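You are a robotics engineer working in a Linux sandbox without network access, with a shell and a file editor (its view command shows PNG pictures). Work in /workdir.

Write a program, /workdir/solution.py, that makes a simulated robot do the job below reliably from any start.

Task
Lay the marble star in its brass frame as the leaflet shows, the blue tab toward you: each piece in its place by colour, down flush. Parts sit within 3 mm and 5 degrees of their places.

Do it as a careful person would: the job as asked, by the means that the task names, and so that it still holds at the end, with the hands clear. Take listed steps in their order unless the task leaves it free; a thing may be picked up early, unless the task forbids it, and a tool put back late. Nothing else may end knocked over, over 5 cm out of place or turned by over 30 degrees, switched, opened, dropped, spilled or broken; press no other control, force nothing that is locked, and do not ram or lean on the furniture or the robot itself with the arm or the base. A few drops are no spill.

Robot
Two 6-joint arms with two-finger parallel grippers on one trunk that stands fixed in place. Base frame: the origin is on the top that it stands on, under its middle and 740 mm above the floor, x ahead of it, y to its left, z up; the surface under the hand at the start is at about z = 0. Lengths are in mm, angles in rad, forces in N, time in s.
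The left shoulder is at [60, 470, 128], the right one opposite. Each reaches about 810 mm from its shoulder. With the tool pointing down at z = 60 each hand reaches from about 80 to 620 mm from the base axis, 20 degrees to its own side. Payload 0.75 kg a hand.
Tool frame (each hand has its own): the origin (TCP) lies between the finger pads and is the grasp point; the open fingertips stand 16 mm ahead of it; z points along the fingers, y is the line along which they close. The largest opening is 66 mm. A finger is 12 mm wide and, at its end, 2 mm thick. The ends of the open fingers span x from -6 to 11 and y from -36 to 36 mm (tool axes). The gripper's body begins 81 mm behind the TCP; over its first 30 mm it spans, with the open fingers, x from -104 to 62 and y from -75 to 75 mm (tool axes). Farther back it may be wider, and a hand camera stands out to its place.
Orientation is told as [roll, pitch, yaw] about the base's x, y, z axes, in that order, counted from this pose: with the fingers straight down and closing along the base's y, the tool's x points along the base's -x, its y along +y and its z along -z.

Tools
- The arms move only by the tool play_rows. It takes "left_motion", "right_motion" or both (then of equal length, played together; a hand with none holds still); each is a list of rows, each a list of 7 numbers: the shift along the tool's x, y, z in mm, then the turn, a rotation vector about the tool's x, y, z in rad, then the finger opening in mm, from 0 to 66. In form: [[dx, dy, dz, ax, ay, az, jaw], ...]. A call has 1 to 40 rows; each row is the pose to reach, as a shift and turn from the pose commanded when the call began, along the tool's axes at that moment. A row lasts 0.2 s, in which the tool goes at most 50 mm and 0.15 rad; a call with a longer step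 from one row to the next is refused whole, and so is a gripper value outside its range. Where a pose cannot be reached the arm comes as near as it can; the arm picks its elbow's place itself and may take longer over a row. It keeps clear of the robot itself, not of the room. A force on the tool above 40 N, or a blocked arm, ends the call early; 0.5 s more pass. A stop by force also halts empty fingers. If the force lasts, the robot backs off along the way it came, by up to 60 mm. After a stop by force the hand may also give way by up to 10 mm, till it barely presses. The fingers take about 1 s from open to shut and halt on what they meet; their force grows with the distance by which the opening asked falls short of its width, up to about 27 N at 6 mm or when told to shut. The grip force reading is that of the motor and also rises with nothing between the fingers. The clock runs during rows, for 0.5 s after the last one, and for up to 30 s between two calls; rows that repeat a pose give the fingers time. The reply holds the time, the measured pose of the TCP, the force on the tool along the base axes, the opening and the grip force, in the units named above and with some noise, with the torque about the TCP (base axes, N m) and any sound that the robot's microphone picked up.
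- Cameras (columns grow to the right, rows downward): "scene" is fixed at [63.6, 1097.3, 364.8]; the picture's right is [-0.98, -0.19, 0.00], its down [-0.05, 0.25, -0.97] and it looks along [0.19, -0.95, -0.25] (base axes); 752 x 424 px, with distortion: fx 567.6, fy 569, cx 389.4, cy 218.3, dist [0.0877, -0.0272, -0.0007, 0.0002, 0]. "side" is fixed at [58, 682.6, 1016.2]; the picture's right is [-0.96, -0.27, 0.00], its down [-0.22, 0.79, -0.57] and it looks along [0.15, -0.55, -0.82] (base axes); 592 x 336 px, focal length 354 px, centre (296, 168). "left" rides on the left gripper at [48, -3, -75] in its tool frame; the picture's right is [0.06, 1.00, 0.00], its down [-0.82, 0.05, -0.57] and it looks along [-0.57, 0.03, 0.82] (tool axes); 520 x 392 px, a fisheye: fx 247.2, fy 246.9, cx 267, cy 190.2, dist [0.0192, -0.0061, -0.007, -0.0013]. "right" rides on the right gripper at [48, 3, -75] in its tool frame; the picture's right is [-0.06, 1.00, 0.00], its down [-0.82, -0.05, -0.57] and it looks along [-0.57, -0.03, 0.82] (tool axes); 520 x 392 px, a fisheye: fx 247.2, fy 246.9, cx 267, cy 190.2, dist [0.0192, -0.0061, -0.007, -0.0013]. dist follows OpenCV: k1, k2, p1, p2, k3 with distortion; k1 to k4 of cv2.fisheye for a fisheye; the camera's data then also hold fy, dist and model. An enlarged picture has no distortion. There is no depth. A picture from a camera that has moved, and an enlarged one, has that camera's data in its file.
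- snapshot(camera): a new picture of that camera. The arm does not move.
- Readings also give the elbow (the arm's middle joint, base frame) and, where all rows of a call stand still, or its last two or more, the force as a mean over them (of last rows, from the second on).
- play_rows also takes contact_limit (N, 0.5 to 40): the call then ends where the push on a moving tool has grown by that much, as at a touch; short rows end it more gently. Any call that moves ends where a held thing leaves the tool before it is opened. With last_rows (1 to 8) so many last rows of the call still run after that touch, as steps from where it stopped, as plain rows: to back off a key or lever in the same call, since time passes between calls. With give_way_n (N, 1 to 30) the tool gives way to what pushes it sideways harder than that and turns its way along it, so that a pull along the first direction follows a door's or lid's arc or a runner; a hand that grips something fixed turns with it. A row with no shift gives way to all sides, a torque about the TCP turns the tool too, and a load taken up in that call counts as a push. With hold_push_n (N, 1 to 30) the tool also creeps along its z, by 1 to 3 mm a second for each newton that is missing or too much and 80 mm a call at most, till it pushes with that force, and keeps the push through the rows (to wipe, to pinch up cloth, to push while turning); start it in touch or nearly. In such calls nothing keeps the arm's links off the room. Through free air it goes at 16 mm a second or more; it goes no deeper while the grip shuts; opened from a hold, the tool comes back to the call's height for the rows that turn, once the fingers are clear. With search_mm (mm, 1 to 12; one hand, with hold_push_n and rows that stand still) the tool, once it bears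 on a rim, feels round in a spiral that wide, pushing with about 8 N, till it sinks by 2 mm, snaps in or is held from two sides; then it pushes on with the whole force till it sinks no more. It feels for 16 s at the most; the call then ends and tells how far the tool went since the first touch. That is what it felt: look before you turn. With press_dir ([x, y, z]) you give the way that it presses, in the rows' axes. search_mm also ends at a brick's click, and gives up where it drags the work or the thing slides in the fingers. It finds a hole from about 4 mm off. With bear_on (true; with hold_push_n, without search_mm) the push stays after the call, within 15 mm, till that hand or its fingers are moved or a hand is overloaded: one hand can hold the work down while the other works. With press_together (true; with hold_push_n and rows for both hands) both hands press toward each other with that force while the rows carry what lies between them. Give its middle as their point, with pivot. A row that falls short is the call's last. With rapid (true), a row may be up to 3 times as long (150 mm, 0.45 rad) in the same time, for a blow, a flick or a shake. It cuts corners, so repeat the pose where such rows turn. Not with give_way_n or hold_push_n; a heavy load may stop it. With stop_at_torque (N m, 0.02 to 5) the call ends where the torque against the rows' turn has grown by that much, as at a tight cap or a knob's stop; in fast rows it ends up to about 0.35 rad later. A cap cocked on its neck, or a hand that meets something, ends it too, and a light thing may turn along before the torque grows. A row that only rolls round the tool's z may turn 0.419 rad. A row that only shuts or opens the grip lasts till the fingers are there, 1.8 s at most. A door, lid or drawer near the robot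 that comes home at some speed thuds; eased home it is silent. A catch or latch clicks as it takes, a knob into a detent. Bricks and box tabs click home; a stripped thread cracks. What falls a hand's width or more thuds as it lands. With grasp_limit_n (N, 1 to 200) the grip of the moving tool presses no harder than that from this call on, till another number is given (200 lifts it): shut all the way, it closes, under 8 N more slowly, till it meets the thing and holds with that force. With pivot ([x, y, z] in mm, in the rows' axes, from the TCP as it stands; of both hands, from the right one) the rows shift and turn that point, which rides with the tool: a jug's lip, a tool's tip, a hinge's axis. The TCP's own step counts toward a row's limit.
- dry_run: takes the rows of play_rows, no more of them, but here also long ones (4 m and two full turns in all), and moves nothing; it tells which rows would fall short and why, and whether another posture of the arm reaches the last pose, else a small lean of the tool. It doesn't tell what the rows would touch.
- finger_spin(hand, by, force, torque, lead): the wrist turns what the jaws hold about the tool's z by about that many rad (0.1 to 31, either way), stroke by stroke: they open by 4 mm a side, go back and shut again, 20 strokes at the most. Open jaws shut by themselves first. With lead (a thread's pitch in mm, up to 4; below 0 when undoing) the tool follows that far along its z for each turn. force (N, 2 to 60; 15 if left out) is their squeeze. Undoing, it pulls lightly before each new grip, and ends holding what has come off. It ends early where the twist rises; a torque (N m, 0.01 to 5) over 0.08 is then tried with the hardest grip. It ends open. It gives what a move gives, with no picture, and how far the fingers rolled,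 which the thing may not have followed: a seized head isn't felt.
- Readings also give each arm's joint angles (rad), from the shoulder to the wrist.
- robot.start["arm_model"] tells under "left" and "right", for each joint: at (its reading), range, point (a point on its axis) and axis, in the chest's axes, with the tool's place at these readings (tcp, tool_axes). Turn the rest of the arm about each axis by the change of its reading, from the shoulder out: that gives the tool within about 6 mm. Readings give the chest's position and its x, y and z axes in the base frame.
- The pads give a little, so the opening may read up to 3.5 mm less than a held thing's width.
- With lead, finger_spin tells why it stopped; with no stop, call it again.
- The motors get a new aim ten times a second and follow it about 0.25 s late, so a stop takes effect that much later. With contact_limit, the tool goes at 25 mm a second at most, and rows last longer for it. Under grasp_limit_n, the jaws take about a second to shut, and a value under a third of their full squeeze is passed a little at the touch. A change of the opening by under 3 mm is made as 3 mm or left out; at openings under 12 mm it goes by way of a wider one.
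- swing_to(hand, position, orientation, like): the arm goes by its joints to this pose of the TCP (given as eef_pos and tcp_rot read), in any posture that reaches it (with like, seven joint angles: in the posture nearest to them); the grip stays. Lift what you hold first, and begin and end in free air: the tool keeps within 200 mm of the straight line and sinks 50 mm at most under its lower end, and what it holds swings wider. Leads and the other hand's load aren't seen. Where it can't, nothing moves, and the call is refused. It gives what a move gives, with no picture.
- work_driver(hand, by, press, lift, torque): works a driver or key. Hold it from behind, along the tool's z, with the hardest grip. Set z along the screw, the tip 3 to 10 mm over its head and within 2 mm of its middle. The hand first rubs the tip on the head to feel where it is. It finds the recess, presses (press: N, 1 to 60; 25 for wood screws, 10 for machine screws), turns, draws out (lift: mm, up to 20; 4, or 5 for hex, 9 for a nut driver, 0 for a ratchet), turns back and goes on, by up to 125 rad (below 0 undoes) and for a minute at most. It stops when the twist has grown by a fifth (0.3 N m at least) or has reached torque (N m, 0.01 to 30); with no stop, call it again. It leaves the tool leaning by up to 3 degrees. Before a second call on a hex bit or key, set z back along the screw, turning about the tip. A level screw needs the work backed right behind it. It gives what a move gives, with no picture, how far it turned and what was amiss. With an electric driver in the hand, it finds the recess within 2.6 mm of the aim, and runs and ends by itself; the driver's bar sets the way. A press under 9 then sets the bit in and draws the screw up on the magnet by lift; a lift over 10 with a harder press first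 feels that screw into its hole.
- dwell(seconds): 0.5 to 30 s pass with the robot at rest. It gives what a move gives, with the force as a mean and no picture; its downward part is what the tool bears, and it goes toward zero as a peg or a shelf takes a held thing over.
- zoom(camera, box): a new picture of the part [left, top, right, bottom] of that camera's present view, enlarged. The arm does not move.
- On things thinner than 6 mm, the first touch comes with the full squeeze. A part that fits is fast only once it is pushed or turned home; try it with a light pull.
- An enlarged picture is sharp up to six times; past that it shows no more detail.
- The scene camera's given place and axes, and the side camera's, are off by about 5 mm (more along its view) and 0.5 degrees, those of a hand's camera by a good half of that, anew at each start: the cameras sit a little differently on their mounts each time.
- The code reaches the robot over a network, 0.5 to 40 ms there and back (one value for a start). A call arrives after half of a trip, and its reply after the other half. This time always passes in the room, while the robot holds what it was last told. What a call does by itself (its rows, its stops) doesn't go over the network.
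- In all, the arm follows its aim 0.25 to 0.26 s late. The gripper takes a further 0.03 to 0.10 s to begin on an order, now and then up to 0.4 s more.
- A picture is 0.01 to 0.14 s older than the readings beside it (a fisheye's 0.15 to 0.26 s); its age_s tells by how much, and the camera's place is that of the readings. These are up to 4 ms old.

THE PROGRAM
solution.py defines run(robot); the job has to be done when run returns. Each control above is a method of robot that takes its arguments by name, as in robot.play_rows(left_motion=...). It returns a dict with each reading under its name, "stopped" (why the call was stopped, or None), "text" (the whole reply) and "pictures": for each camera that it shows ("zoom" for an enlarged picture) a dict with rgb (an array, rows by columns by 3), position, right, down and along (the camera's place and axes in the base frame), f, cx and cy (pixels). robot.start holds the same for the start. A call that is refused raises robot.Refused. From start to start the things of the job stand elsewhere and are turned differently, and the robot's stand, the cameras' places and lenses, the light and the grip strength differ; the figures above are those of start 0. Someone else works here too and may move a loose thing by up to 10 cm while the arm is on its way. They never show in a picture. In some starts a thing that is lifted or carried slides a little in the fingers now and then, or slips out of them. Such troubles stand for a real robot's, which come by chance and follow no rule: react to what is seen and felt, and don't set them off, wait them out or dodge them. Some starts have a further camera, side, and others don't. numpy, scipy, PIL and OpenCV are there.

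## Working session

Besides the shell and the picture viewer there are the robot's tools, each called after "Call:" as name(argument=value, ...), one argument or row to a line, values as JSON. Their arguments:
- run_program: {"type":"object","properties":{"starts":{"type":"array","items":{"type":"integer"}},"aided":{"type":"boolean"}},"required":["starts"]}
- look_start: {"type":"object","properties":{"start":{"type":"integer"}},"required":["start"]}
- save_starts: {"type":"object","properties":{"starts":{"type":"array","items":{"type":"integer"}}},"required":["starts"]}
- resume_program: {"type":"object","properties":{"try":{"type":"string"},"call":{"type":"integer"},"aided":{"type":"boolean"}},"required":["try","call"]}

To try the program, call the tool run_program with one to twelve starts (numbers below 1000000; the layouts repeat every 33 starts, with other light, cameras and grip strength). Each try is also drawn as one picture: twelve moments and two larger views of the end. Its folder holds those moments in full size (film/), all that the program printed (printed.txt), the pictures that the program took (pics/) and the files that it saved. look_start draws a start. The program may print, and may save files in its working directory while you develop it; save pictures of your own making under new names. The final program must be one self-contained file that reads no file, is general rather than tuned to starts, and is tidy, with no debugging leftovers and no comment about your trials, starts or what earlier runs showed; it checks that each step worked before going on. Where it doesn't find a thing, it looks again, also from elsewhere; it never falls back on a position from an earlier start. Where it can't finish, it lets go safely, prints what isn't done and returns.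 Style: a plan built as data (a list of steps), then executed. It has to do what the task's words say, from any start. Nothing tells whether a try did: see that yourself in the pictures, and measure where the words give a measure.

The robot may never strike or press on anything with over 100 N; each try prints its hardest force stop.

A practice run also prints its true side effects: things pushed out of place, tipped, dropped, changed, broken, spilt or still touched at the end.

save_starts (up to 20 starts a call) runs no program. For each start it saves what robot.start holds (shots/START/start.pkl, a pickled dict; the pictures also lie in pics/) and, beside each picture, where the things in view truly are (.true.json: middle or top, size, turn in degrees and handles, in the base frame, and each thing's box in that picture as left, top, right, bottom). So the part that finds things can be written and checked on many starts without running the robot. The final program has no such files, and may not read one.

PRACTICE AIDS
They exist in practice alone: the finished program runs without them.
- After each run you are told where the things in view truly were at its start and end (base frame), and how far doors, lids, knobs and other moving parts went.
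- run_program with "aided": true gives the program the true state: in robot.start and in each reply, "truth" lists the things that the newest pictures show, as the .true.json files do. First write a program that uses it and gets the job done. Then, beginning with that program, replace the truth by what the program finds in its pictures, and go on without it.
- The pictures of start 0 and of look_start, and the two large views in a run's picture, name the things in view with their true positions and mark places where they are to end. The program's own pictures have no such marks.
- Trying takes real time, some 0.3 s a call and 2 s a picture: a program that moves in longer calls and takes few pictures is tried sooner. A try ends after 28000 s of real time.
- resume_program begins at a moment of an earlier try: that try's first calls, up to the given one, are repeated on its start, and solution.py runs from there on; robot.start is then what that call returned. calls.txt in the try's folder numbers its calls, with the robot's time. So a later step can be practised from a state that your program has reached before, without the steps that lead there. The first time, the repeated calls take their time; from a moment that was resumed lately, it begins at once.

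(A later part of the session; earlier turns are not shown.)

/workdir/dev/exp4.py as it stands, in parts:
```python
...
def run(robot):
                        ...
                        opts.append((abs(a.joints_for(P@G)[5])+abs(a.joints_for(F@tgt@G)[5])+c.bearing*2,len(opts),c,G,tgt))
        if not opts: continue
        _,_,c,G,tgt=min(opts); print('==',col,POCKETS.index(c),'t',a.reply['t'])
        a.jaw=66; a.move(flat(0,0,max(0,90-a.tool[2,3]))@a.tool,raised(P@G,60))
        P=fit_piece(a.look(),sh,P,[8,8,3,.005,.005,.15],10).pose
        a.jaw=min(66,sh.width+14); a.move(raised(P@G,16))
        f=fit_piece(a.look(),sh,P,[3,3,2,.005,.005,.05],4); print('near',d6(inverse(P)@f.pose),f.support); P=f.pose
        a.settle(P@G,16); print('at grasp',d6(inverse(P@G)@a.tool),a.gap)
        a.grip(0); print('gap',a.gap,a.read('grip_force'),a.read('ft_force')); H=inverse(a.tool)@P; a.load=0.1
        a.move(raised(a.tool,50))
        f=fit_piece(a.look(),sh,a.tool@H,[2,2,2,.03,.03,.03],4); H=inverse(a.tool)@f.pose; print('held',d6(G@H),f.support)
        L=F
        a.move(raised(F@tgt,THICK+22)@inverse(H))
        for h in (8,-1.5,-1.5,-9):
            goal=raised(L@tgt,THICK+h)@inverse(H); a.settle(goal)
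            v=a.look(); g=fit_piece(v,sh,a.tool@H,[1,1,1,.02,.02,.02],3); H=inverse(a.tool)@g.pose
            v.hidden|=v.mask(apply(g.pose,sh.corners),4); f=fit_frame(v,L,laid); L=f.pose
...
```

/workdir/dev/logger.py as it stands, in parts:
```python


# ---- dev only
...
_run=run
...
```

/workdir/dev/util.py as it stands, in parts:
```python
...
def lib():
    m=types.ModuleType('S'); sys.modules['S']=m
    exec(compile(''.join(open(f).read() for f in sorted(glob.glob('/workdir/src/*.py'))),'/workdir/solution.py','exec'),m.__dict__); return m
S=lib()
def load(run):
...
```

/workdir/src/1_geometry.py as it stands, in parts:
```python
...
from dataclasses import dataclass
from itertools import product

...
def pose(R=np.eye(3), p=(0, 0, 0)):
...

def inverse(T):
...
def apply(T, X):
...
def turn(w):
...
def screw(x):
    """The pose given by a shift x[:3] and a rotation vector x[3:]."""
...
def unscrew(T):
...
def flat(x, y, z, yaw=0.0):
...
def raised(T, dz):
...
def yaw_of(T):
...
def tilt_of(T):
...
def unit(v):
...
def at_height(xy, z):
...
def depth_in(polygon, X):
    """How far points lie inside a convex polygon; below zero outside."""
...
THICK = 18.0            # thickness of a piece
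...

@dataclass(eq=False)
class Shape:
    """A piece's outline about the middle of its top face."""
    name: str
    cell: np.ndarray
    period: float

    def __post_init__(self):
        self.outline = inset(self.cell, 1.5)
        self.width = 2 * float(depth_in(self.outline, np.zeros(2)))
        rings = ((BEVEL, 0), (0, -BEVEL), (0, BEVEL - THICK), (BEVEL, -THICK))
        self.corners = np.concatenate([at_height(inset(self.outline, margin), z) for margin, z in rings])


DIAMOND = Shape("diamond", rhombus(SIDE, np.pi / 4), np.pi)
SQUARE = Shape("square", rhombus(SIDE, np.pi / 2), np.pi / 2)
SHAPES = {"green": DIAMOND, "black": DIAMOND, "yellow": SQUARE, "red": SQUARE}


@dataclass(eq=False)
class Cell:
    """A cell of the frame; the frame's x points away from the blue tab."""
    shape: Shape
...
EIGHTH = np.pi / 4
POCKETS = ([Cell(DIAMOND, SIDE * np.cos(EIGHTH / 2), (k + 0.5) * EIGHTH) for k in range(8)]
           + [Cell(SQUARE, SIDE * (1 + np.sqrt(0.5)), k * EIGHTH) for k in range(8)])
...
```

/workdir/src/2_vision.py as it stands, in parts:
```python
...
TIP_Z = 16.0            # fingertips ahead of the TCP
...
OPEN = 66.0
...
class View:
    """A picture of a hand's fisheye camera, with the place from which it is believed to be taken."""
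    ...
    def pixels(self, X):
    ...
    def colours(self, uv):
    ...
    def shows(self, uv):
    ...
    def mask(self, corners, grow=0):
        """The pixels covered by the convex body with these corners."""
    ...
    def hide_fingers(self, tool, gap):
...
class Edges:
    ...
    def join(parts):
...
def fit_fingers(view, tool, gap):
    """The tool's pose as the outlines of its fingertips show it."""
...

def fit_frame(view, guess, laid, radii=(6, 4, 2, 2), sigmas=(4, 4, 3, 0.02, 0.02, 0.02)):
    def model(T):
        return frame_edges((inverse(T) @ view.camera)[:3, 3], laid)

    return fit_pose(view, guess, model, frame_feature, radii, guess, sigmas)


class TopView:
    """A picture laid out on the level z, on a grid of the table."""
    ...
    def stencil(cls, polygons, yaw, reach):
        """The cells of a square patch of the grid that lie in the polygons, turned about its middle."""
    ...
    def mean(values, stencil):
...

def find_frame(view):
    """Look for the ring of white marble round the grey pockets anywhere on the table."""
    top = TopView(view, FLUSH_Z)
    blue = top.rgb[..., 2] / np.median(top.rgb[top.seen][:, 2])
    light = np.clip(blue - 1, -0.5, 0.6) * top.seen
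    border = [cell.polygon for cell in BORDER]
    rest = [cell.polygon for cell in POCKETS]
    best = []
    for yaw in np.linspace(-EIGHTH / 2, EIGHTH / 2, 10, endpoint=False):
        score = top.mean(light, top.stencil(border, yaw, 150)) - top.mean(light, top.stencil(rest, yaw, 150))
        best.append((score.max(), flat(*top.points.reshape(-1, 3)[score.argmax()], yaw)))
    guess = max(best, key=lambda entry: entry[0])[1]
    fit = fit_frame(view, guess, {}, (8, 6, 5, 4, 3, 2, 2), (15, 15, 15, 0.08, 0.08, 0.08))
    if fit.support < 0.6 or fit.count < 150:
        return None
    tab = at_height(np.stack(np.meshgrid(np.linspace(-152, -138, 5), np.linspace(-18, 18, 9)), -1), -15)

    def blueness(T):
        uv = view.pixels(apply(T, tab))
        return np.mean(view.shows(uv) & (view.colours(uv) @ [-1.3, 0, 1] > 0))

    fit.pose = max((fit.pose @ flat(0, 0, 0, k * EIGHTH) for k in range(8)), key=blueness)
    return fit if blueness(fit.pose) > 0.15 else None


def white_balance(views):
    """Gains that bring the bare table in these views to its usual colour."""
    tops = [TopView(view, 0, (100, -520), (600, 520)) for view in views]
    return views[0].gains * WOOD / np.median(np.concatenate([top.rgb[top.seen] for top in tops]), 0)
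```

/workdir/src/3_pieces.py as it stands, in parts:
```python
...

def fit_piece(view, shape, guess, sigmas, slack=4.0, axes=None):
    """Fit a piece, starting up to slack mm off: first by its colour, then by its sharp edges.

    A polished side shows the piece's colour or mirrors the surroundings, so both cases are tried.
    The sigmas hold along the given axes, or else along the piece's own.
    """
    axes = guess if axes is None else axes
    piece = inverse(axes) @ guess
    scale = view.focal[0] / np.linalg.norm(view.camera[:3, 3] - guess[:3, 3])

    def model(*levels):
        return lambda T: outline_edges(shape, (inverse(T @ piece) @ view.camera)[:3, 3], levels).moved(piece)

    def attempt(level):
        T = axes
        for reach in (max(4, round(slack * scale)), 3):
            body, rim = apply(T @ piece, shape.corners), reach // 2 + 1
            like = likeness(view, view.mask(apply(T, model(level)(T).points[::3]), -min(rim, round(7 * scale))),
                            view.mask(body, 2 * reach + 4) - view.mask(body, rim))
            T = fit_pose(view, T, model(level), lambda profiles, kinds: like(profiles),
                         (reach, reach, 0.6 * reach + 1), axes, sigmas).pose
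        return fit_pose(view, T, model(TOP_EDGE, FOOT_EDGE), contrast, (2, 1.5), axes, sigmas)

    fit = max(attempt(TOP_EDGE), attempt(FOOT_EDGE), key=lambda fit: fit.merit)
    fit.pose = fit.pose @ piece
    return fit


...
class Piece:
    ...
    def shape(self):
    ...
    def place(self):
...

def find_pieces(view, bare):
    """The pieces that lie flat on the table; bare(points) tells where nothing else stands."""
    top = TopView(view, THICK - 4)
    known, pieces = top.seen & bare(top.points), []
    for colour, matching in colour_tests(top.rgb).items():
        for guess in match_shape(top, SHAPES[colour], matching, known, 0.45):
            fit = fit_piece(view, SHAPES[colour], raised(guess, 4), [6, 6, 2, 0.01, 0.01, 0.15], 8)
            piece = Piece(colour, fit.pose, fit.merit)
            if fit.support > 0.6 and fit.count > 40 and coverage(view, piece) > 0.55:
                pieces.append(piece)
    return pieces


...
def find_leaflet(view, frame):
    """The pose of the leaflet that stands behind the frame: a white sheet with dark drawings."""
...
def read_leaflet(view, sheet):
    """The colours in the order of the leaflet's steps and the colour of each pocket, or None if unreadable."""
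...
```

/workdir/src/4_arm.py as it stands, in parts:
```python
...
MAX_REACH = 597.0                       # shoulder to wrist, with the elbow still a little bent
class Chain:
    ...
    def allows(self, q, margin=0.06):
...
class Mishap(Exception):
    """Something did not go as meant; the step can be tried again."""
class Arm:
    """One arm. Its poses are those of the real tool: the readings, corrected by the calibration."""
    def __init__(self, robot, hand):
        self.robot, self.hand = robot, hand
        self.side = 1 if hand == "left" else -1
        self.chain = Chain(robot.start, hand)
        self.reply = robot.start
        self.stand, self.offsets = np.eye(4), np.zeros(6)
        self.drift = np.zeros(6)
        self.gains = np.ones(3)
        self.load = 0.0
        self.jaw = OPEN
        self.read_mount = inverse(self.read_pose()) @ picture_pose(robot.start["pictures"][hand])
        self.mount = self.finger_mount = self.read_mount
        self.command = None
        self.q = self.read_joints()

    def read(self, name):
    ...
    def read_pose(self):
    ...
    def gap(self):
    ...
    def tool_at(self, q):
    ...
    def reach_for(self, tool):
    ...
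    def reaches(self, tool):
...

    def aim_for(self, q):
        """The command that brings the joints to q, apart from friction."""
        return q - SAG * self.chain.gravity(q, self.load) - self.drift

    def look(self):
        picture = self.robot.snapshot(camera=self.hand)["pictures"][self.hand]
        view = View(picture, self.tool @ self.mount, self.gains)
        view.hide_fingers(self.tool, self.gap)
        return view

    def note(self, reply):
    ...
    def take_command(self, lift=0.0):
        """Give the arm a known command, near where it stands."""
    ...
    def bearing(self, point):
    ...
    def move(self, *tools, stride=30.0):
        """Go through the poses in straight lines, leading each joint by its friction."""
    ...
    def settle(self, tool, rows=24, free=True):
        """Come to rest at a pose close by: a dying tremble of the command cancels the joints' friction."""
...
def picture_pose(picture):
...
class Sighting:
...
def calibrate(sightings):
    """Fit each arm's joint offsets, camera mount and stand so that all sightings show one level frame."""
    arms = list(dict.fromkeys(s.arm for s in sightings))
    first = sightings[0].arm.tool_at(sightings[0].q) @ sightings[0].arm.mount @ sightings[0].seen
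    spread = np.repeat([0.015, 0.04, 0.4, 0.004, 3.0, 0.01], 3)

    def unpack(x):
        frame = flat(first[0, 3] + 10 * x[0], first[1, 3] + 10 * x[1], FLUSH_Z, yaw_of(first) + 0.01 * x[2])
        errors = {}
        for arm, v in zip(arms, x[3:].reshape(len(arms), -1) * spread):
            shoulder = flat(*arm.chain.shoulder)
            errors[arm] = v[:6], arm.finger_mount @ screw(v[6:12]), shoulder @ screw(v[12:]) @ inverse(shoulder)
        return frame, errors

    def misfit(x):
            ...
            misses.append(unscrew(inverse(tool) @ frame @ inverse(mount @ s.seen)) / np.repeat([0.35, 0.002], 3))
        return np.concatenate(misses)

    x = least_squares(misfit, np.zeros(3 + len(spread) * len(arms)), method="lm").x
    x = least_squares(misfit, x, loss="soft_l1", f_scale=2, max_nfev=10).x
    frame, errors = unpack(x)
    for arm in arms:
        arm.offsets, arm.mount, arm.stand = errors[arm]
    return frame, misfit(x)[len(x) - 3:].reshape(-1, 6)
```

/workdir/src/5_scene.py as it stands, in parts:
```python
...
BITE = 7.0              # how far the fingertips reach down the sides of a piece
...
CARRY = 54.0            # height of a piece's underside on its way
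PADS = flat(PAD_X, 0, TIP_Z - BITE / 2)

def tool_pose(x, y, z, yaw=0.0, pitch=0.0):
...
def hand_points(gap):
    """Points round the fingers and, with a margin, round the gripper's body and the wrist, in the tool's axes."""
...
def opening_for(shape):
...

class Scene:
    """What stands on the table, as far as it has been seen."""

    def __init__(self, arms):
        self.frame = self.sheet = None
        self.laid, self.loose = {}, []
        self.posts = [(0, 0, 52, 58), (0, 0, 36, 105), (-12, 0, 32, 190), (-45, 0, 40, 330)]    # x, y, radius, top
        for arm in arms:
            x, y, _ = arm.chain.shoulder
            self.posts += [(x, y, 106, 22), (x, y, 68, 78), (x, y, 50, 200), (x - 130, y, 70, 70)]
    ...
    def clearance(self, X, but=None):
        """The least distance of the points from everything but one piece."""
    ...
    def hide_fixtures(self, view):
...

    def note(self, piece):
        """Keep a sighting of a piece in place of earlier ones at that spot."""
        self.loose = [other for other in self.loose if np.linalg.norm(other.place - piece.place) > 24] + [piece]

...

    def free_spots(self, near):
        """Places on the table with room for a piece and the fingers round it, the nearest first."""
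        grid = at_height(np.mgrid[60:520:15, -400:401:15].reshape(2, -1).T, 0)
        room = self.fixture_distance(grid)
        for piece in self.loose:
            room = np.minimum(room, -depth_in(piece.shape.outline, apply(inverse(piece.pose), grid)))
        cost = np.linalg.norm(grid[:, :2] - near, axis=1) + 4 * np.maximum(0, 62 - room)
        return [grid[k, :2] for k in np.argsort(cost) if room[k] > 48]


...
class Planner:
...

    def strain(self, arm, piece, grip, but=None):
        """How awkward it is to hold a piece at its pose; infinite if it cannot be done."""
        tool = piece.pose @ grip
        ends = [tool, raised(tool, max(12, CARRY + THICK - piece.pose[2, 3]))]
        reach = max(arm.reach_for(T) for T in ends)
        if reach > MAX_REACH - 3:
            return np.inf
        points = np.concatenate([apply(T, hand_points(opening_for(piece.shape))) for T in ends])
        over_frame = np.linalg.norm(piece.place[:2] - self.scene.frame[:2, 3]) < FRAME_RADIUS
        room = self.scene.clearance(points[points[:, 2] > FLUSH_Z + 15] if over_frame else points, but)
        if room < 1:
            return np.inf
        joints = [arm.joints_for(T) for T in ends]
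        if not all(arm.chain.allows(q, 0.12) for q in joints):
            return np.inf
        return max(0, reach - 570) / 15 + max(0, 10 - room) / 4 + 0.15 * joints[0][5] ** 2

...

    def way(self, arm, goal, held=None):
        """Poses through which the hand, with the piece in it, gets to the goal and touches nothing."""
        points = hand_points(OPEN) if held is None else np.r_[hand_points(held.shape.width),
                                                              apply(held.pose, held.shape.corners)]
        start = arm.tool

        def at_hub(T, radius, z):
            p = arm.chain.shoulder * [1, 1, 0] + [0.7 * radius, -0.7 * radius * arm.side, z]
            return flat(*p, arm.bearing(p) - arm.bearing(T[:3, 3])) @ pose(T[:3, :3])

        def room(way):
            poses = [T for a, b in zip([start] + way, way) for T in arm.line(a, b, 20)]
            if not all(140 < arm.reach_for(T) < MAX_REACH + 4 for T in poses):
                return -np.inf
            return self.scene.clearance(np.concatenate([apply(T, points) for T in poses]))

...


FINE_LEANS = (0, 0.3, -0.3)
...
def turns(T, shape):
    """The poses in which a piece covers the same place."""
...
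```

```bash
cd /workdir && python - <<'EOF'
import re
def sub(f,a,b):
    s=open(f).read(); assert s.count(a)==1,(f,a,s.count(a)); open(f,'w').write(s.replace(a,b))
sub('src/1_geometry.py','from itertools import product','from itertools import chain, product')
# arm
sub('src/4_arm.py','''    def look(self):
        picture = self.robot.snapshot(camera=self.hand)["pictures"][self.hand]
        view = View(picture, self.tool @ self.mount, self.gains)
        view.hide_fingers(self.tool, self.gap)
        return view
''','''    def shoot(self):
        return Shot(self, self.robot.snapshot(camera=self.hand)["pictures"][self.hand], self.q, self.gap)

    def look(self):
        return self.shoot().view()

    def learn_camera(self, shots):
        """Find how the camera sits on the hand from the fingers in its pictures, and balance its colours."""
        errors = []
        for shot in shots:
            tool = self.tool_at(shot.q)
            fingers = fit_fingers(View(shot.picture, tool @ self.mount, self.gains), tool, shot.gap).pose
            errors.append(unscrew(inverse(fingers @ self.mount) @ tool @ self.mount))
        self.mount = self.finger_mount = self.mount @ screw(np.median(errors, 0))
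        self.gains = white_balance([shot.view() for shot in shots])
''')
sub('src/4_arm.py','''        self.read_mount = inverse(self.read_pose()) @ picture_pose(robot.start["pictures"][hand])
        self.mount = self.finger_mount = self.read_mount
''','''        self.mount = self.finger_mount = inverse(self.read_pose()) @ picture_pose(robot.start["pictures"][hand])
''')
sub('src/4_arm.py','''    def aim_for(self, q):''','''    def within_reach(self, tool):
        """The pose, drawn toward the shoulder as far as need be."""
        inward = flat(*(4 * unit((self.chain.shoulder - tool[:3, 3]) * [1, 1, 0])))
        for _ in range(150):
            if self.reach_for(tool) < MAX_REACH - 2:
                break
            tool = inward @ tool
        return tool

    def aim_for(self, q):''')
sub('src/4_arm.py','''@dataclass
class Sighting:
    """The frame as a hand's camera saw it."""
    arm: Arm
    q: np.ndarray
    seen: np.ndarray        # the frame's pose in the camera's axes
''','''@dataclass
class Shot:
    """A picture from a hand, with the arm's joint angles and finger gap."""
    arm: Arm
    picture: dict
    q: np.ndarray
    gap: float

    def view(self):
        tool = self.arm.tool_at(self.q)
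        view = View(self.picture, tool @ self.arm.mount, self.arm.gains)
        view.hide_fingers(tool, self.gap)
        return view


@dataclass
class Sighting:
    """The frame as a hand's camera saw it."""
    arm: Arm
    q: np.ndarray
    seen: np.ndarray        # the frame's pose in the camera's axes
''')
sub('src/4_arm.py','''    return frame, misfit(x)[len(x) - 3:].reshape(-1, 6)''','''    return frame''')
sub('src/4_arm.py','''so that all sightings show one level frame."""''','''so that all sightings show one level frame; return it."""''')
# frame finder: tab first, then the fit
sub('src/2_vision.py','def find_frame(view):\n    """Look for the ring of white marble round the grey pockets anywhere on the table."""','def find_frame(view, laid):\n    """Look for the ring of white marble round the pockets anywhere on the table; the blue tab gives its turn."""')
s=open('src/2_vision.py').read()
a=s.index('    fit = fit_frame(view, guess, {}, (8, 6, 5'); b=s.index('def white_balance')
s=s[:a]+'''    tab = at_height(np.stack(np.meshgrid(np.linspace(-152, -138, 5), np.linspace(-18, 18, 9)), -1), -15)

    def blueness(T):
        uv = view.pixels(apply(T, tab))
        return np.mean(view.shows(uv) & (view.colours(uv) @ [-1.3, 0, 1] > 0))

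    def turned(T):
        return max((T @ flat(0, 0, 0, k * EIGHTH) for k in range(8)), key=blueness)

    fit = fit_frame(view, turned(guess), laid, (8, 6, 5, 4, 3, 2, 2), (15, 15, 15, 0.08, 0.08, 0.08))
    frame = turned(fit.pose)
    return frame if fit.support > 0.6 and fit.count > 120 and blueness(frame) > 0.15 else None


'''+s[b:]
open('src/2_vision.py','w').write(s)
EOF
cat > src/6_job.py <<'EOF'
# ---------------------------------------------------------------- the job

# Poses of the left hand (x, y, z, yaw, pitch); the right hand's are their mirror images.
PARK = (320, 470, 280, 0, 0)
SURVEY = [(520, 440, 290, 0, -0.1), (520, 270, 300, 0, -0.3), (460, 360, 280, 0, 0.15), (390, 380, 280, 0, 0.35),
          (290, 300, 280, 0, 0.35), (190, 260, 280, 0, 0.35), (170, 130, 260, 0, 0.2), (300, 80, 220, 0, 0.35)]
SECOND_SURVEY = [(260, 60, 200, -1.2, 0), (130, 170, 200, -1.6, 0), (200, 250, 220, -2.4, 0),
                 (320, 230, 200, -1.5, 0), (320, 380, 220, 1.5, 0), (420, 300, 240, -0.8, 0),
                 (520, 440, 240, 0.3, -0.2), (400, 520, 230, 0.8, 0)]
# The same, but from the middle of the frame.
FRAME_LOOKS = [(0, 40, 130, -1.9, 0), (-60, 0, 90, -0.5, 0), (0, 70, 80, 0.9, 0), (30, 90, 100, -1.2, 0),
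               (-70, -30, 140, 0.3, 0.15)]
LEAFLET_LOOKS = [(10, 70, 230, -0.3, -0.9), (-30, 110, 250, -0.4, -0.85), (-20, 20, 200, -0.1, -0.7)]

# Heights of a piece's underside above the flush level on its way into the pocket.
HOVER, BRINK, CAUGHT, DEEP = 8.0, -1.5, -6.3, -9.0
TRIES = 10


class Failure(Exception):
    """The job cannot be finished."""


@dataclass
class Step:
    colour: str
    pocket: Cell

    def __str__(self):
        return f"{self.colour} {self.pocket.shape.name} at {np.degrees(self.pocket.bearing):.0f} degrees"


class Job:
    def __init__(self, robot):
        self.arms = [Arm(robot, hand) for hand in ("left", "right")]
        self.scene = Scene(self.arms)
        self.planner = Planner(self.arms, self.scene)
        self.arm = None             # the arm that is away from its parking place
        self.held = None            # the piece in its hand, with its pose in the tool's axes
        self.grip = None            # the grip by which it was taken

    # -------- moving about

    def station(self, arm, entry, origin=(0, 0)):
        """The pose for an entry of the tables above."""
        x, y, z, yaw, pitch = entry
        return arm.within_reach(tool_pose(origin[0] + x, origin[1] + y * arm.side, z, yaw * arm.side, pitch))

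    def rise(self, arm, z):
        if arm.tool[2, 3] < z - 5:
            arm.move(arm.within_reach(raised(arm.tool, z - arm.tool[2, 3])))

    def travel(self, arm, goal):
        if self.arm not in (None, arm):
            self.park()
        self.arm = arm
        self.rise(arm, TRAVEL_Z)
        if self.held is None:
            arm.jaw = OPEN
        arm.move(*self.planner.way(arm, goal, self.held), stride=30 if self.held else 42)

    def park(self):
        if self.arm:
            self.travel(self.arm, self.station(self.arm, PARK))
            self.arm = None

    def shoot(self, arm, entry, origin=(0, 0)):
        self.travel(arm, self.station(arm, entry, origin))
        return arm.shoot()

    # -------- getting to know the table

    def prepare(self):
        """Calibrate, find the frame, the leaflet and the pieces, and return the plan."""
        for arm in self.arms:
            arm.take_command()
            self.rise(arm, PARK[2])
            self.travel(arm, self.station(arm, PARK))
            self.arm = None
        survey, sightings, leaflet = [], [], None
        for arm in self.arms:
            shots = [self.shoot(arm, entry) for entry in SURVEY]
            arm.learn_camera(shots)
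            self.sight_frame(arm, shots, sightings)
            leaflet = leaflet or self.study_leaflet(arm)
            self.measure_frame(arm, sightings)
            survey += shots
        if leaflet is None:
            raise Failure("the leaflet could not be read")
        shot, (order, pattern) = leaflet
        self.locate_leaflet(shot.view())
        seen = [piece for shot in survey for piece in self.scene.pieces_in(shot.view())]
        for piece in sorted(seen, key=lambda piece: piece.merit):
            self.scene.note(piece)
        pockets = sorted(POCKETS, key=lambda cell: -max(
            np.linalg.norm((self.scene.frame @ cell.pose)[:3, 3] - arm.chain.shoulder) for arm in self.arms))
        return [Step(colour, cell) for colour in order for cell in pockets if pattern[cell] == colour]

    def sight_frame(self, arm, shots, sightings):
        for shot in chain(shots[::-1], (self.shoot(arm, entry) for entry in SECOND_SURVEY)):
            view = shot.view()
            frame = find_frame(view, {})
            if frame is not None:
                sightings.append(Sighting(arm, shot.q, inverse(view.camera) @ frame))
                self.scene.frame = calibrate(sightings)
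                return
        raise Failure("the frame was not found")

    def measure_frame(self, arm, sightings):
        """Calibrate the arm by looking at the frame from several sides."""
        for entry in FRAME_LOOKS:
            view = self.shoot(arm, entry, self.scene.frame[:2, 3]).view()
            fit = fit_frame(view, self.scene.frame, {}, (12, 8, 6, 4, 2, 2), (8, 8, 8, 0.04, 0.04, 0.04))
            if fit.support > 0.75 and fit.count > 100:
                sightings.append(Sighting(arm, arm.q, inverse(view.camera) @ fit.pose))
                self.scene.frame = calibrate(sightings)
        if sum(sighting.arm is arm for sighting in sightings) < 3:
            raise Failure(f"the {arm.hand} arm could not be calibrated")

    def locate_leaflet(self, view):
        sheet = find_leaflet(view, self.scene.frame)
        if sheet is not None:
            self.scene.sheet = sheet
        return sheet is not None

    def study_leaflet(self, arm):
        """A shot of the leaflet with what it says, or None."""
        for entry in LEAFLET_LOOKS:
            shot = self.shoot(arm, entry, self.scene.frame[:2, 3])
            reading = self.locate_leaflet(shot.view()) and read_leaflet(shot.view(), self.scene.sheet)
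            if reading:
                return shot, reading
        return None

    def nearest_arm(self, point):
        return min(self.arms, key=lambda arm: np.linalg.norm(point[:2] - arm.chain.shoulder[:2]))

    def look_round(self, arm, point):
        """Views of the table round a point, from above and from two sides."""
        for z, swing in ((190, 0), (150, 1.3), (150, -1.3)):
            looks = [arm.within_reach(tool_pose(*point[:2], z + up, arm.bearing(point) + swing, 0.25) @ flat(back, 0, 0))
                     for back in (-10, 40) for up in (0, 60, 120)]
            for tool in looks:
                if arm.reaches(tool) and self.scene.clearance(apply(tool, hand_points(OPEN))) > 15:
                    self.travel(arm, tool)
                    yield arm.look()
                    break

    def search(self, colour, count, near=None):
        """Look till so many loose pieces of the colour are known: round a point, then all over the table."""
        close = [] if near is None else self.look_round(self.nearest_arm(near), near)
        wide = (self.shoot(arm, entry).view() for table in (SURVEY, SECOND_SURVEY) for arm in self.arms for entry in table)
        for view in chain(close, wide):
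            self.scene.review(view)
            if len(self.scene.coloured(colour)) >= count:
                return
        raise Mishap(f"a {colour} piece cannot be found")

    # -------- handling a piece

    def pick(self, route):
        arm, piece, grip = route.arm, route.piece, route.grip
        count = len(self.scene.coloured(piece.colour))
        self.travel(arm, overhead(piece.pose) @ grip)
        self.scene.review(arm.look(), piece)
        if piece not in self.scene.loose:
            if len(self.scene.coloured(piece.colour)) < count:
                self.search(piece.colour, count, piece.place)
            raise Mishap("the piece is no longer where it was")
        if self.planner.strain(arm, piece, grip, piece, slack=2) == np.inf:
            raise Mishap("the piece cannot be taken that way")
        arm.jaw = opening_for(piece.shape)
        arm.move(raised(piece.pose, 16) @ grip)
        fit = fit_piece(arm.look(), piece.shape, piece.pose, [3, 3, 2, 0.005, 0.005, 0.05])
        if fit.support < 0.6:
            raise Mishap("the piece does not show between the fingers")
        piece.pose = fit.pose
        arm.settle(piece.pose @ grip, 16)
        arm.grip(0)
        if abs(arm.gap - piece.shape.width) > 3:
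            raise Mishap("the fingers missed the piece")
        self.scene.loose.remove(piece)
        self.held, self.grip, arm.load = Piece(piece.colour, inverse(arm.tool) @ piece.pose), grip, 0.1
        self.rise(arm, TRAVEL_Z)
        self.sight_held(arm.look())

    def sight_held(self, view):
        """Measure how the piece sits between the fingers, and leave it out of the view."""
        held, pads = self.held, self.arm.tool @ PADS
        seated = inverse(self.grip @ PADS)
        slide = unscrew(inverse(PADS) @ held.pose @ inverse(seated)) * [1, 0, 1, 0, 1, 0]

        def fit_from(dx, dz, dip):
            axes = pads @ screw(slide + [dx, 0, dz, 0, dip, 0])
            return fit_piece(view, held.shape, axes @ seated, [2, 0.3, 2, 0.008, 0.03, 0.008], 4, axes)

        fit = fit_from(0, 0, 0)
        if fit.support < 0.75:
            fit = max([fit] + [fit_from(*x) for x in product((-5, 0, 5), (0, 4), (-0.15, 0, 0.15))],
                      key=lambda fit: fit.merit)
        if fit.support < 0.5:
            raise Mishap("the piece sits askew in the fingers")
        held.pose = inverse(self.arm.tool) @ fit.pose
        view.hidden |= view.mask(apply(fit.pose, held.shape.corners), 4)

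    def release(self):
        self.arm.load = 0.0
        self.arm.grip(min(OPEN, self.held.shape.width + 10))
        self.held = None

    def put_down(self, spot):
        arm, held = self.arm, self.held
        self.travel(arm, overhead(spot) @ inverse(held.pose))
        self.sight_held(arm.look())
        arm.move(raised(spot, 1) @ inverse(held.pose), stride=12)
        self.release()
        self.scene.note(Piece(held.colour, spot))
        self.rise(arm, TRAVEL_Z)

    def sight_pockets(self, view, frame):
        """The frame's pose as this view shows it."""
        fit = fit_frame(view, frame, self.scene.laid)
        if fit.support < 0.8:
            wider = fit_frame(view, frame, self.scene.laid, (14, 10, 6, 4, 2, 2), (8, 8, 5, 0.03, 0.03, 0.03))
            fit = max(fit, wider, key=lambda fit: fit.merit)
        if fit.support < 0.6 or fit.count < 40:
            raise Mishap("the frame does not show as it should")
        return fit.pose

    def insert(self, target):
        """Steer the held piece by eye till the pocket's strips have caught it, and let it sink home."""
        arm, held, frame = self.arm, self.held, self.scene.frame
        target = inverse(frame) @ target
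        foot = at_height(held.shape.outline, -THICK)
        self.travel(arm, overhead(frame @ target) @ inverse(held.pose))
        height, waited = HOVER, 0
        for _ in range(14):
            arm.settle(raised(frame @ target, THICK + height) @ inverse(held.pose), free=height >= BRINK)
            view = arm.look()
            self.sight_held(view)
            frame = self.sight_pockets(view, frame)
            corners = apply(inverse(frame @ target) @ arm.tool @ held.pose, foot)
            miss, level = -depth_in(held.shape.outline, corners).min(), corners[:, 2].mean()
            tips = apply(inverse(held.pose), hand_points(held.shape.width)[:6])
            deep = max(DEEP, 1 - THICK - tips[:, 2].min())
            if deep > CAUGHT - 0.5:
                raise Mishap("the piece sits too deep in the fingers")
            if height < BRINK and level < CAUGHT:
                self.release()
                return frame
            if height == HOVER:
                height = BRINK if miss < 3.5 else HOVER
            elif height == BRINK:
                height, waited = (deep, 0) if miss < 0.8 + 0.25 * waited else (BRINK, waited + 1)
            else:
                height = BRINK
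        raise Mishap("the piece does not go into its pocket")

    def check_seat(self, step, frame):
        """Whether the step's piece lies flush."""
        arm = self.arm
        arm.jaw = OPEN
        arm.move(arm.within_reach(raised(arm.tool, 35)))
        view = arm.look()
        frame = self.sight_pockets(view, frame)
        fit = fit_piece(view, step.pocket.shape, frame @ step.pocket.pose, [1, 1, 5, 0.05, 0.05, 0.02])
        seat = inverse(frame @ step.pocket.pose) @ fit.pose
        return fit.support > 0.6 and seat[2, 3] < 3.5 and tilt_of(seat) < 0.09

    # -------- a step of the plan

    def free_hand(self):
        """After a mishap: put down what the hand still holds, or find what it has lost."""
        arm, held = self.arm, self.held
        if held is None:
            if arm and arm.jaw == 0:
                arm.grip(OPEN)
            return
        arm.grip(0)
        if arm.gap > held.shape.width - 5:
            self.rise(arm, TRAVEL_Z)
            self.put_down(self.planner.resting_place(arm, held))
        else:
            self.release()
            self.search(held.colour, len(self.scene.coloured(held.colour)) + 1, arm.tool[:3, 3])

    def fetch(self, step):
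        """Take up a piece for the step, by way of the table's middle if no hand reaches both it and its pocket."""
        if not self.scene.coloured(step.colour):
            self.search(step.colour, 1)
        targets = turns(self.scene.frame @ step.pocket.pose, step.pocket.shape)
        route = self.planner.route(self.scene.coloured(step.colour), targets, FINE_LEANS)
        if route is None:
            relay = self.planner.relay(self.scene.coloured(step.colour), targets)
            if relay is None:
                raise Failure(f"no {step.colour} piece can be reached")
            self.pick(relay)
            self.put_down(relay.target)
            route = self.planner.route(self.scene.coloured(step.colour), targets, FINE_LEANS)
            if route is None:
                raise Mishap("the piece is still out of reach")
        self.pick(route)
        return route.target

    def lay(self, step):
        for _ in range(TRIES):
            try:
                self.free_hand()
                frame = self.insert(self.fetch(step))
                self.scene.laid[step.pocket] = step.colour
                if not self.check_seat(step, frame):
                    print(f"{step}: not flush")
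                return
            except Mishap as mishap:
                print(f"{step}: {mishap}")
        raise Failure(f"the {step} could not be laid")


def run(robot):
    job, plan = Job(robot), []
    try:
        plan = job.prepare()
        for step in plan:
            job.lay(step)
    except (Failure, Mishap, robot.Refused) as trouble:
        print(f"Stopped: {trouble}")
    job.free_hand()
    job.park()
    undone = [str(step) for step in plan if step.pocket not in job.scene.laid]
    print("The star is laid." if plan and not undone else "Not done: " + (", ".join(undone) or "the whole star"))
EOF
python - <<'EOF'
def sub(f,a,b):
    f='/workdir/'+f; s=open(f).read(); assert s.count(a)==1,(f,a,s.count(a)); open(f,'w').write(s.replace(a,b))
f='src/5_scene.py'
sub(f,"PADS = flat(","TRAVEL_Z = CARRY + THICK - BITE + TIP_Z\nPADS = flat(")
sub(f,'''class Scene:
''','''def overhead(T):
    """A piece's pose, lifted to where it is carried."""
    return raised(T, max(12, CARRY + THICK - T[2, 3]))


class Scene:
''')
s=open('/workdir/'+f).read()
a=s.index('    def note(self, piece):'); b=s.index('    def free_spots')
s=s[:a]+'''    def pieces_in(self, view):
        self.hide_fixtures(view)
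        return find_pieces(view, self.bare)

    def coloured(self, colour):
        return [piece for piece in self.loose if piece.colour == colour]

    def note(self, seen):
        """Keep a sighting of a piece in place of earlier ones at that spot; return its record."""
        there = [piece for piece in self.loose if np.linalg.norm(piece.place - seen.place) < 24]
        record = next((piece for piece in there if piece.colour == seen.colour), seen)
        record.pose = min(turns(seen.pose, seen.shape), key=lambda T: abs(yaw_of(inverse(record.pose) @ T)))
        self.loose = [piece for piece in self.loose if piece not in there] + [record]
        return record

    def review(self, view, wanted=None):
        """Bring the records up to date: note the pieces that show, and forget those that should but do not."""
        confirmed = [self.note(piece) for piece in self.pieces_in(view)]
        for piece in list(self.loose):
            if piece not in confirmed and (piece is wanted or in_plain_view(view, piece)):
                fit = fit_piece(view, piece.shape, piece.pose, [8, 8, 3, 0.005, 0.005, 0.15], 10)
                if fit.support > 0.7 and stands_out(view, Piece(piece.colour, fit.pose)):
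                    piece.pose = fit.pose
                else:
                    self.loose.remove(piece)

'''+s[b:]
open('/workdir/'+f,'w').write(s)
sub(f,'''    def strain(self, arm, piece, grip, but=None):''','''    def strain(self, arm, piece, grip, but=None, slack=0):''')
sub(f,'''        tool = piece.pose @ grip
        ends = [tool, raised(tool, max(12, CARRY + THICK - piece.pose[2, 3]))]
''','''        ends = [piece.pose @ grip, overhead(piece.pose) @ grip]
''')
sub(f,"if reach > MAX_REACH - 3:","if reach > MAX_REACH - 3 + 2 * slack:")
sub(f,"if room < 1:","if room < 1 - slack:")
sub(f,"arm.chain.allows(q, 0.12)","arm.chain.allows(q, 0.12 - 0.03 * slack)")
sub(f,'''    def way(self, arm''','''    def resting_place(self, arm, held):
        """Where on the table the arm can put down what it holds."""
        now, grip = arm.tool @ held.pose, inverse(held.pose)
        for x, y in self.scene.free_spots(now[:2, 3]):
            for swing in (0, 0.7, -0.7, 1.4, -1.4):
                spot = flat(x, y, THICK, yaw_of(now) + swing)
                if self.strain(arm, Piece(held.colour, spot), grip) < 2:
                    return spot
        raise Mishap("there is no room to put the piece down")

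    def way(self, arm''')
sub('src/3_pieces.py','''def find_pieces(view, bare):''','''def in_plain_view(view, piece):
    sight = view.camera[:3, 3] - piece.place
    return unit(sight)[2] > 0.75 and bool(view.shows(view.pixels(apply(piece.pose, 1.3 * piece.shape.corners))).all())


def stands_out(view, piece):
    """Whether the piece's outline holds another colour than its surroundings, even if glare has paled it."""
    body = apply(piece.pose, piece.shape.corners)
    inside, outside = view.mask(body, -2), view.mask(body, 12) - view.mask(body, 4)
    inside, outside = (view.rgb[(mask > 0) & (view.hidden == 0)] for mask in (inside, outside))
    if min(len(inside), len(outside)) < 50:
        return False
    return np.mean(np.linalg.norm(unit(inside) - unit(np.median(outside, 0)), axis=1) > 0.05) > 0.5


def find_pieces(view, bare):''')
EOF
cat > dev/trace.py <<'EOF'


# ---- dev only
np.set_printoptions(suppress=True,precision=2,linewidth=200)
def _d6(T): return unscrew(T)*[1,1,1,57.3,57.3,57.3]
def _wrap(cls,name,before=None,after=None):
    f=getattr(cls,name)
    def g(self,*a,**k):
        c=before(self,*a,**k) if before else None
        r=f(self,*a,**k)
        if after: after(self,r,c,*a,**k)
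        return r
    setattr(cls,name,g)
_last={}
def _keep(name):
    f=globals()[name]
    def g(*a,**k):
        r=f(*a,**k); _last[name]=r; _last.setdefault(name+'s',[]).append(r); return r
    globals()[name]=g
_keep('fit_piece'); _keep('fit_frame')
def _now(j):
    a=j.arms[0]; return 't=%.0f #%d'%(max(x.reply['t'] for x in j.arms),len(getattr(a.robot,'log',[0]))-1 if not hasattr(a.robot,'i') else a.robot.i)
def _prep(j,r,c):
    print('frame',_d6(j.scene.frame),'sheet',j.scene.sheet[:3,3],_now(j))
    print('loose',len(j.scene.loose),' '.join('%s(%.0f,%.0f)'%(p.colour[0],*p.place[:2]) for p in sorted(j.scene.loose,key=lambda p:p.colour)))
_wrap(Job,'prepare',after=_prep)
_wrap(Job,'lay',before=lambda j,s:print('==',s,POCKETS.index(s.pocket),_now(j)))
def _pk0(j,r):
    print(' pick',r.arm.hand,r.piece.colour,r.piece.place,'lean %.2f cost %.1f'%(tilt_of(r.grip),r.cost),'to',r.target[:3,3],_now(j)); return r.piece.pose.copy()
_wrap(Job,'pick',before=_pk0,after=lambda j,_,c,r:print('  took: moved',_d6(inverse(c)@r.piece.pose)[[0,1,2,5]],'gap',j.arm.gap))
def _h0(j,v): _last['fit_pieces']=[]
def _h1(j,r,c,v):
    fs=_last['fit_pieces']; b=max(fs,key=lambda f:f.merit)
    print('   held',_d6(inverse(PADS)@j.held.pose@j.grip@PADS),'sup %.2f/%d n%d'%(b.support,b.count,len(fs)),end=' ' if _last.get('target') is not None else '\n')
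_wrap(Job,'sight_held',_h0,_h1)
def _i0(j,t): _last['target']=inverse(j.scene.frame)@t
def _i1(j,r,c,t): _last['target']=None
_wrap(Job,'insert',_i0,_i1)
_wrap(Job,'free_hand',before=lambda j:_last.update(target=None))
def _sp(j,r,c,v,*a,**k):
    f=_last['fit_frame']; _last['frame']=r
    if j.held is not None and _last.get('target') is not None:
        T=inverse(r@_last['target'])@j.arm.tool@j.held.pose; cs=apply(T,at_height(j.held.shape.outline,-THICK))
        print('| frame %.2f/%d'%(f.support,f.count),'miss %.2f level %.1f'%(-depth_in(j.held.shape.outline,cs).min(),cs[:,2].mean()),_d6(T)[3:],'F',j.arm.read('ft_force'),_now(j))
_wrap(Job,'sight_pockets',after=_sp)
def _cs(j,r,c,s,*a):
    f=_last['fit_piece']; print('  seat',r,_d6(inverse(_last['frame']@s.pocket.pose)@f.pose),'%.2f/%d'%(f.support,f.count),'frame %.2f'%_last['fit_frame'].support,_now(j))
_wrap(Job,'check_seat',after=_cs)
_wrap(Job,'search',before=lambda j,*a:print(' search',a,_now(j)))
_wrap(Job,'put_down',before=lambda j,s:print(' put down',s[:3,3],_now(j)))
def _rv(j,r,c,*a):
    gone=[p for p in c if p not in j.loose]; new=[p for p in j.loose if p not in c]
    if gone or new: print('  review: gone',[(p.colour,p.place.round()) for p in gone],'new',[(p.colour,p.place.round()) for p in new])
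_wrap(Scene,'review',before=lambda j,*a:list(j.loose),after=_rv)
EOF
cat > build.sh <<'EOF'
#!/bin/bash
cd /workdir
if [ "$1" = final ]; then cat src/*.py > solution.py; else cat src/*.py dev/trace.py $@ dev/logger.py > solution.py; fi
python -c "import ast;ast.parse(open('/workdir/solution.py').read())" && wc -l solution.py
EOF
chmod +x build.sh; ./build.sh; python -c "import solution"; ls shots | head -50; python -m pyflakes solution.py 2>&1 | head
```

```text
1563 solution.py
0
1
10
11
12
13
14
15
16
17
18
19
2
20
21
22
23
24
25
26
27
28
29
3
30
31
32
4
5
6
7
8
9
python3.13: No module named pyflakes
```

```bash
cd /workdir && wc -l src/*.py solution.py && python -c "
import json;d=json.load(open('shots/3/pics/000_scene.true.json'));print(type(d)); print(d if not isinstance(d,list) else d[:2]); print([t['name'] for t in (d if isinstance(d,list) else d['things'])])"; ls shots/*/pics/000_side.true.json | wc -l; ls shots/3 shots/3/pics; cat dev/b15.py | head -30; cat dev/b16.py | head -30
```

```text
   149 src/1_geometry.py
   283 src/2_vision.py
   197 src/3_pieces.py
   297 src/4_arm.py
   228 src/5_scene.py
   330 src/6_job.py
  1563 solution.py
  3047 total
<class 'dict'>
{'time_s': 0.0, 'things': [{'name': 'green marble diamond', 'centre': [109.0, 142.0, 9.0], 'size': [85.0, 36.0, 18.0], 'yaw': -55.0, 'tilt': 0, 'foot_top_z': [0.0, 18.0], 'box': [449, 226, 472, 256]}, {'name': 'black marble diamond', 'centre': [529.0, -138.0, 9.0], 'size': [85.0, 36.0, 18.0], 'yaw': 65.0, 'tilt': 0, 'foot_top_z': [0.0, 18.0], 'box': [278, 150, 306, 168]}, {'name': 'green marble diamond', 'centre': [175.0, 261.0, 9.0], 'size': [85.0, 36.0, 18.0], 'yaw': 39.0, 'tilt': 0, 'foot_top_z': [0.0, 18.0], 'box': [385, 262, 433, 285]}, {'name': 'black marble diamond', 'centre': [147.0, -343.0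, 9.0], 'size': [85.0, 36.0, 18.0], 'yaw': -121.0, 'tilt': 0, 'foot_top_z': [0.0, 18.0], 'box': [458, 134, 479, 150]}, {'name': 'green marble diamond', 'centre': [421.0, 527.0, 9.0], 'size': [85.0, 36.0, 18.0], 'yaw': 9.0, 'tilt': 0, 'foot_top_z': [0.0, 18.0], 'box': [138, 351, 209, 383]}, {'name': 'black marble diamond', 'centre': [518.0, -342.0, 9.0], 'size': [85.0, 36.0, 18.0], 'yaw': 86.0, 'tilt': 0, 'foot_top_z': [0.0, 18.0], 'box': [319, 122, 332, 139]}, {'name': 'green marble diamond', 'centre': [398.0, -335.0, 9.0], 'size': [85.0, 36.0, 18.0], 'yaw': -63.0, 'tilt': 0, 'foot_top_z': [0.0, 18.0], 'box': [362, 126, 376, 144]}, {'name': 'black marble diamond', 'centre': [417.0, 413.0, 9.0], 'size': [85.0, 36.0, 18.0], 'yaw': -101.0, 'tilt': 0, 'foot_top_z': [0.0, 18.0], 'box': [201, 291, 242, 334]}, {'name': 'yellow marble square', 'centre': [364.0, 269.0, 9.0], 'size': [49.0, 49.0, 18.0], 'yaw': 99.0, 'tilt': 0, 'foot_top_z': [0.0, 18.0], 'box': [276, 249, 313, 275]}, {'name': 'red marble square', 'centre': [250.0, -176.0, 9.0], 'size': [49.0, 49.0, 18.0], 'yaw': -51.0, 'tilt': 0, 'foot_top_z': [0.0, 18.0], 'box': [401, 155, 430, 173]}, {'name': 'yellow marble square', 'centre': [402.0, -161.0, 9.0], 'size': [49.0, 49.0, 18.0], 'yaw': -108.0, 'tilt': 0, 'foot_top_z': [0.0, 18.0], 'box': [334, 151, 363, 169]}, {'name': 'red marble square', 'centre': [559.0, 406.0, 9.0], 'size': [49.0, 49.0, 18.0], 'yaw': -165.0, 'tilt': 0, 'foot_top_z': [0.0, 18.0], 'box': [109, 281, 158, 311]}, {'name': 'yellow marble square', 'centre': [330.0, -241.0, 9.0], 'size': [49.0, 49.0, 18.0], 'yaw': 171.0, 'tilt': 0, 'foot_top_z': [0.0, 18.0], 'box': [374, 142, 401, 159]}, {'name': 'red marble square', 'centre': [238.0, 376.0, 9.0], 'size': [49.0, 49.0, 18.0], 'yaw': 109.0, 'tilt': 0, 'foot_top_z':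 [0.0, 18.0], 'box': [333, 297, 370, 330]}, {'name': 'yellow marble square', 'centre': [81.0, 239.0, 9.0], 'size': [49.0, 49.0, 18.0], 'yaw': -38.0, 'tilt': 0, 'foot_top_z': [0.0, 18.0], 'box': [449, 259, 469, 285]}, {'name': 'red marble square', 'centre': [621.0, -202.0, 9.0], 'size': [49.0, 49.0, 18.0], 'yaw': 88.0, 'tilt': 0, 'foot_top_z': [0.0, 18.0], 'box': [263, 138, 280, 153]}]}
['green marble diamond', 'black marble diamond', 'green marble diamond', 'black marble diamond', 'green marble diamond', 'black marble diamond', 'green marble diamond', 'black marble diamond', 'yellow marble square', 'red marble square', 'yellow marble square', 'red marble square', 'yellow marble square', 'red marble square', 'yellow marble square', 'red marble square']
33
shots/3:
pics
start.pkl

shots/3/pics:
000_left.json
000_left.png
000_left.true.json
000_right.json
000_right.png
000_right.true.json
000_scene.json
000_scene.png
000_scene.true.json
000_side.json
000_side.png
000_side.true.json
from util import *
for k in (5,14):
    truth,arms,sh,F=pickle.load(open(f'd{k}.pkl','rb')); out=[]
    for h,t,p,q,qc in sh:
        a=arms[h]; d=S.unscrew(S.inverse(a.chain.forward(q)@a.read_mount)@S.picture_pose(p)); out.append([np.linalg.norm(d[:3]),np.degrees(np.linalg.norm(d[3:])),p.get('age_s',0)])
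    print(np.array(out).T)
print(p.keys(),p['position'],p['right'])
from util import *
log=load('../runs/009_start0'); a=S.Arm(Fake(log),'left'); out=[]
for i,(n,k,d) in enumerate(log):
    if n in('play_rows','swing_to'): a.note(d); nr=len(k.get('left_motion',[]))
    if n=='snapshot':
        p=d['pictures']['left']; D=S.unscrew(S.inverse(a.read_pose())@S.picture_pose(p)@S.inverse(a.read_mount)); out.append(np.r_[nr,D[:3],np.degrees(D[3:])])
out=np.array(out); print(list(map(float,p['right'])),d.keys())
for m in(out[:,0]==26,out[:,0]<12): print(out[m].mean(0),out[m].std(0))
print(out[7:23]); print(log[-1][2]['text'])
```

```bash
cd /workdir/dev && cat > c1.py <<'EOF'
# frame + sheet per layout from the side camera
from util import *
import json
class Pin(S.View):
    def pixels(s,X):
        x,y,z=np.moveaxis(S.apply(S.inverse(s.camera),X),-1,0); return np.stack([x/z,y/z],-1)*s.focal+s.centre
out={}; ims=[]
for k in range(33):
    st=pickle.load(open(f'../shots/{k}/start.pkl','rb')); p=st['pictures']['side']; p['rgb']=np.array(p['rgb'])
    v=Pin(p,S.picture_pose(p),np.ones(3)); v.hidden[:]=0
    top=S.TopView(v,30,(120,-300),(560,320)); blue=top.rgb[...,2]/np.median(top.rgb[...,2]); light=np.clip(blue-1,-.5,.6)
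    best=[]
    for yaw in np.linspace(-.39,.39,10,endpoint=False):
        sc=top.mean(light,top.stencil([c.polygon for c in S.BORDER],yaw,150))-top.mean(light,top.stencil([c.polygon for c in S.POCKETS],yaw,150))
        best.append((sc.max(),top.points.reshape(-1,3)[sc.argmax()],yaw))
    b=max(best,key=lambda e:e[0]); F=S.flat(*b[1],b[2])
    L=S.find_leaflet(v,F)
    print(k,b[1],round(b[2],2),round(b[0],2),None if L is None else L[:3,3]-F[:3,3])
    out[k]=(F,L)
pickle.dump(out,open('frames.pkl','wb'))
EOF
python c1.py
```

```text
0 [342.  80.  30.] 0.0 0.77 [180.48 -18.75 -23.43]
1 [346.  16.  30.] 0.0 0.8 [158.94   3.7  -16.48]
2 [296.  18.  30.] 0.0 0.85 [176.08 -14.28 -13.97]
3 [348.  72.  30.] 0.0 0.57 [169.68  70.56 -19.25]
4 [348.  70.  30.] 0.0 0.71 [178.84   2.37 -19.69]
5 [338.  32.  30.] 0.0 0.66 [179.01 -31.88 -23.21]
6 [348.  70.  30.] 0.0 0.87 None
7 [352. -24.  30.] 0.0 0.87 None
8 [344.  78.  30.] 0.0 0.51 [180.58  55.07 -21.4 ]
9 [338.  62.  30.] 0.0 0.8 [164.36 -17.94 -24.42]
10 [340.  74.  30.] 0.0 0.7 [184.05   0.17 -22.42]
11 [340. -26.  30.] 0.0 0.81 [156.25  12.36 -18.09]
12 [338.  66.  30.] 0.0 0.54 [179.83 -16.68 -21.32]
13 [344. -32.  30.] 0.0 0.81 [154.28   3.47 -16.9 ]
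14 [354.  72.  30.] 0.0 0.66 [185.99   1.8  -20.64]
15 [344.  68.  30.] 0.0 0.91 [183.17  60.11 -22.36]
16 [302.  16.  30.] 0.0 0.87 None
17 [336. -22.  30.] 0.0 0.43 [175.43 -18.59 -28.14]
18 [344.  64.  30.] 0.0 0.47 [170.71  16.88 -13.74]
19 [332.  92.  30.] 0.0 0.53 [183.42   3.69 -21.93]
20 [346.  70.  30.] 0.0 0.56 [178.63   2.12 -16.67]
21 [348. -28.  30.] 0.0 0.79 [179.26  12.12 -19.24]
22 [348.  62.  30.] 0.0 0.62 [173.36  20.01 -16.14]
23 [340. -34.  30.] 0.0 0.86 [198.61 116.48 -28.4 ]
24 [350.  70.  30.] 0.0 0.89 None
25 [338.  76.  30.] 0.0 0.5 [164.36  15.31 -21.34]
26 [342.  76.  30.] 0.0 0.61 [173.6    1.59 -22.86]
27 [344.  72.  30.] 0.0 0.57 [181.44  13.85 -18.7 ]
28 [354. -28.  30.] 0.0 0.91 None
29 [346. -26.  30.] 0.0 0.87 [180.42  27.65 -21.22]
30 [344.  72.  30.] 0.0 0.39 [185.22  -7.8  -20.48]
31 [352.  70.  30.] 0.0 0.77 [185.23   9.75 -17.15]
32 [350.  66.  30.] 0.0 0.53 [161.55 -64.19 -20.98]
```

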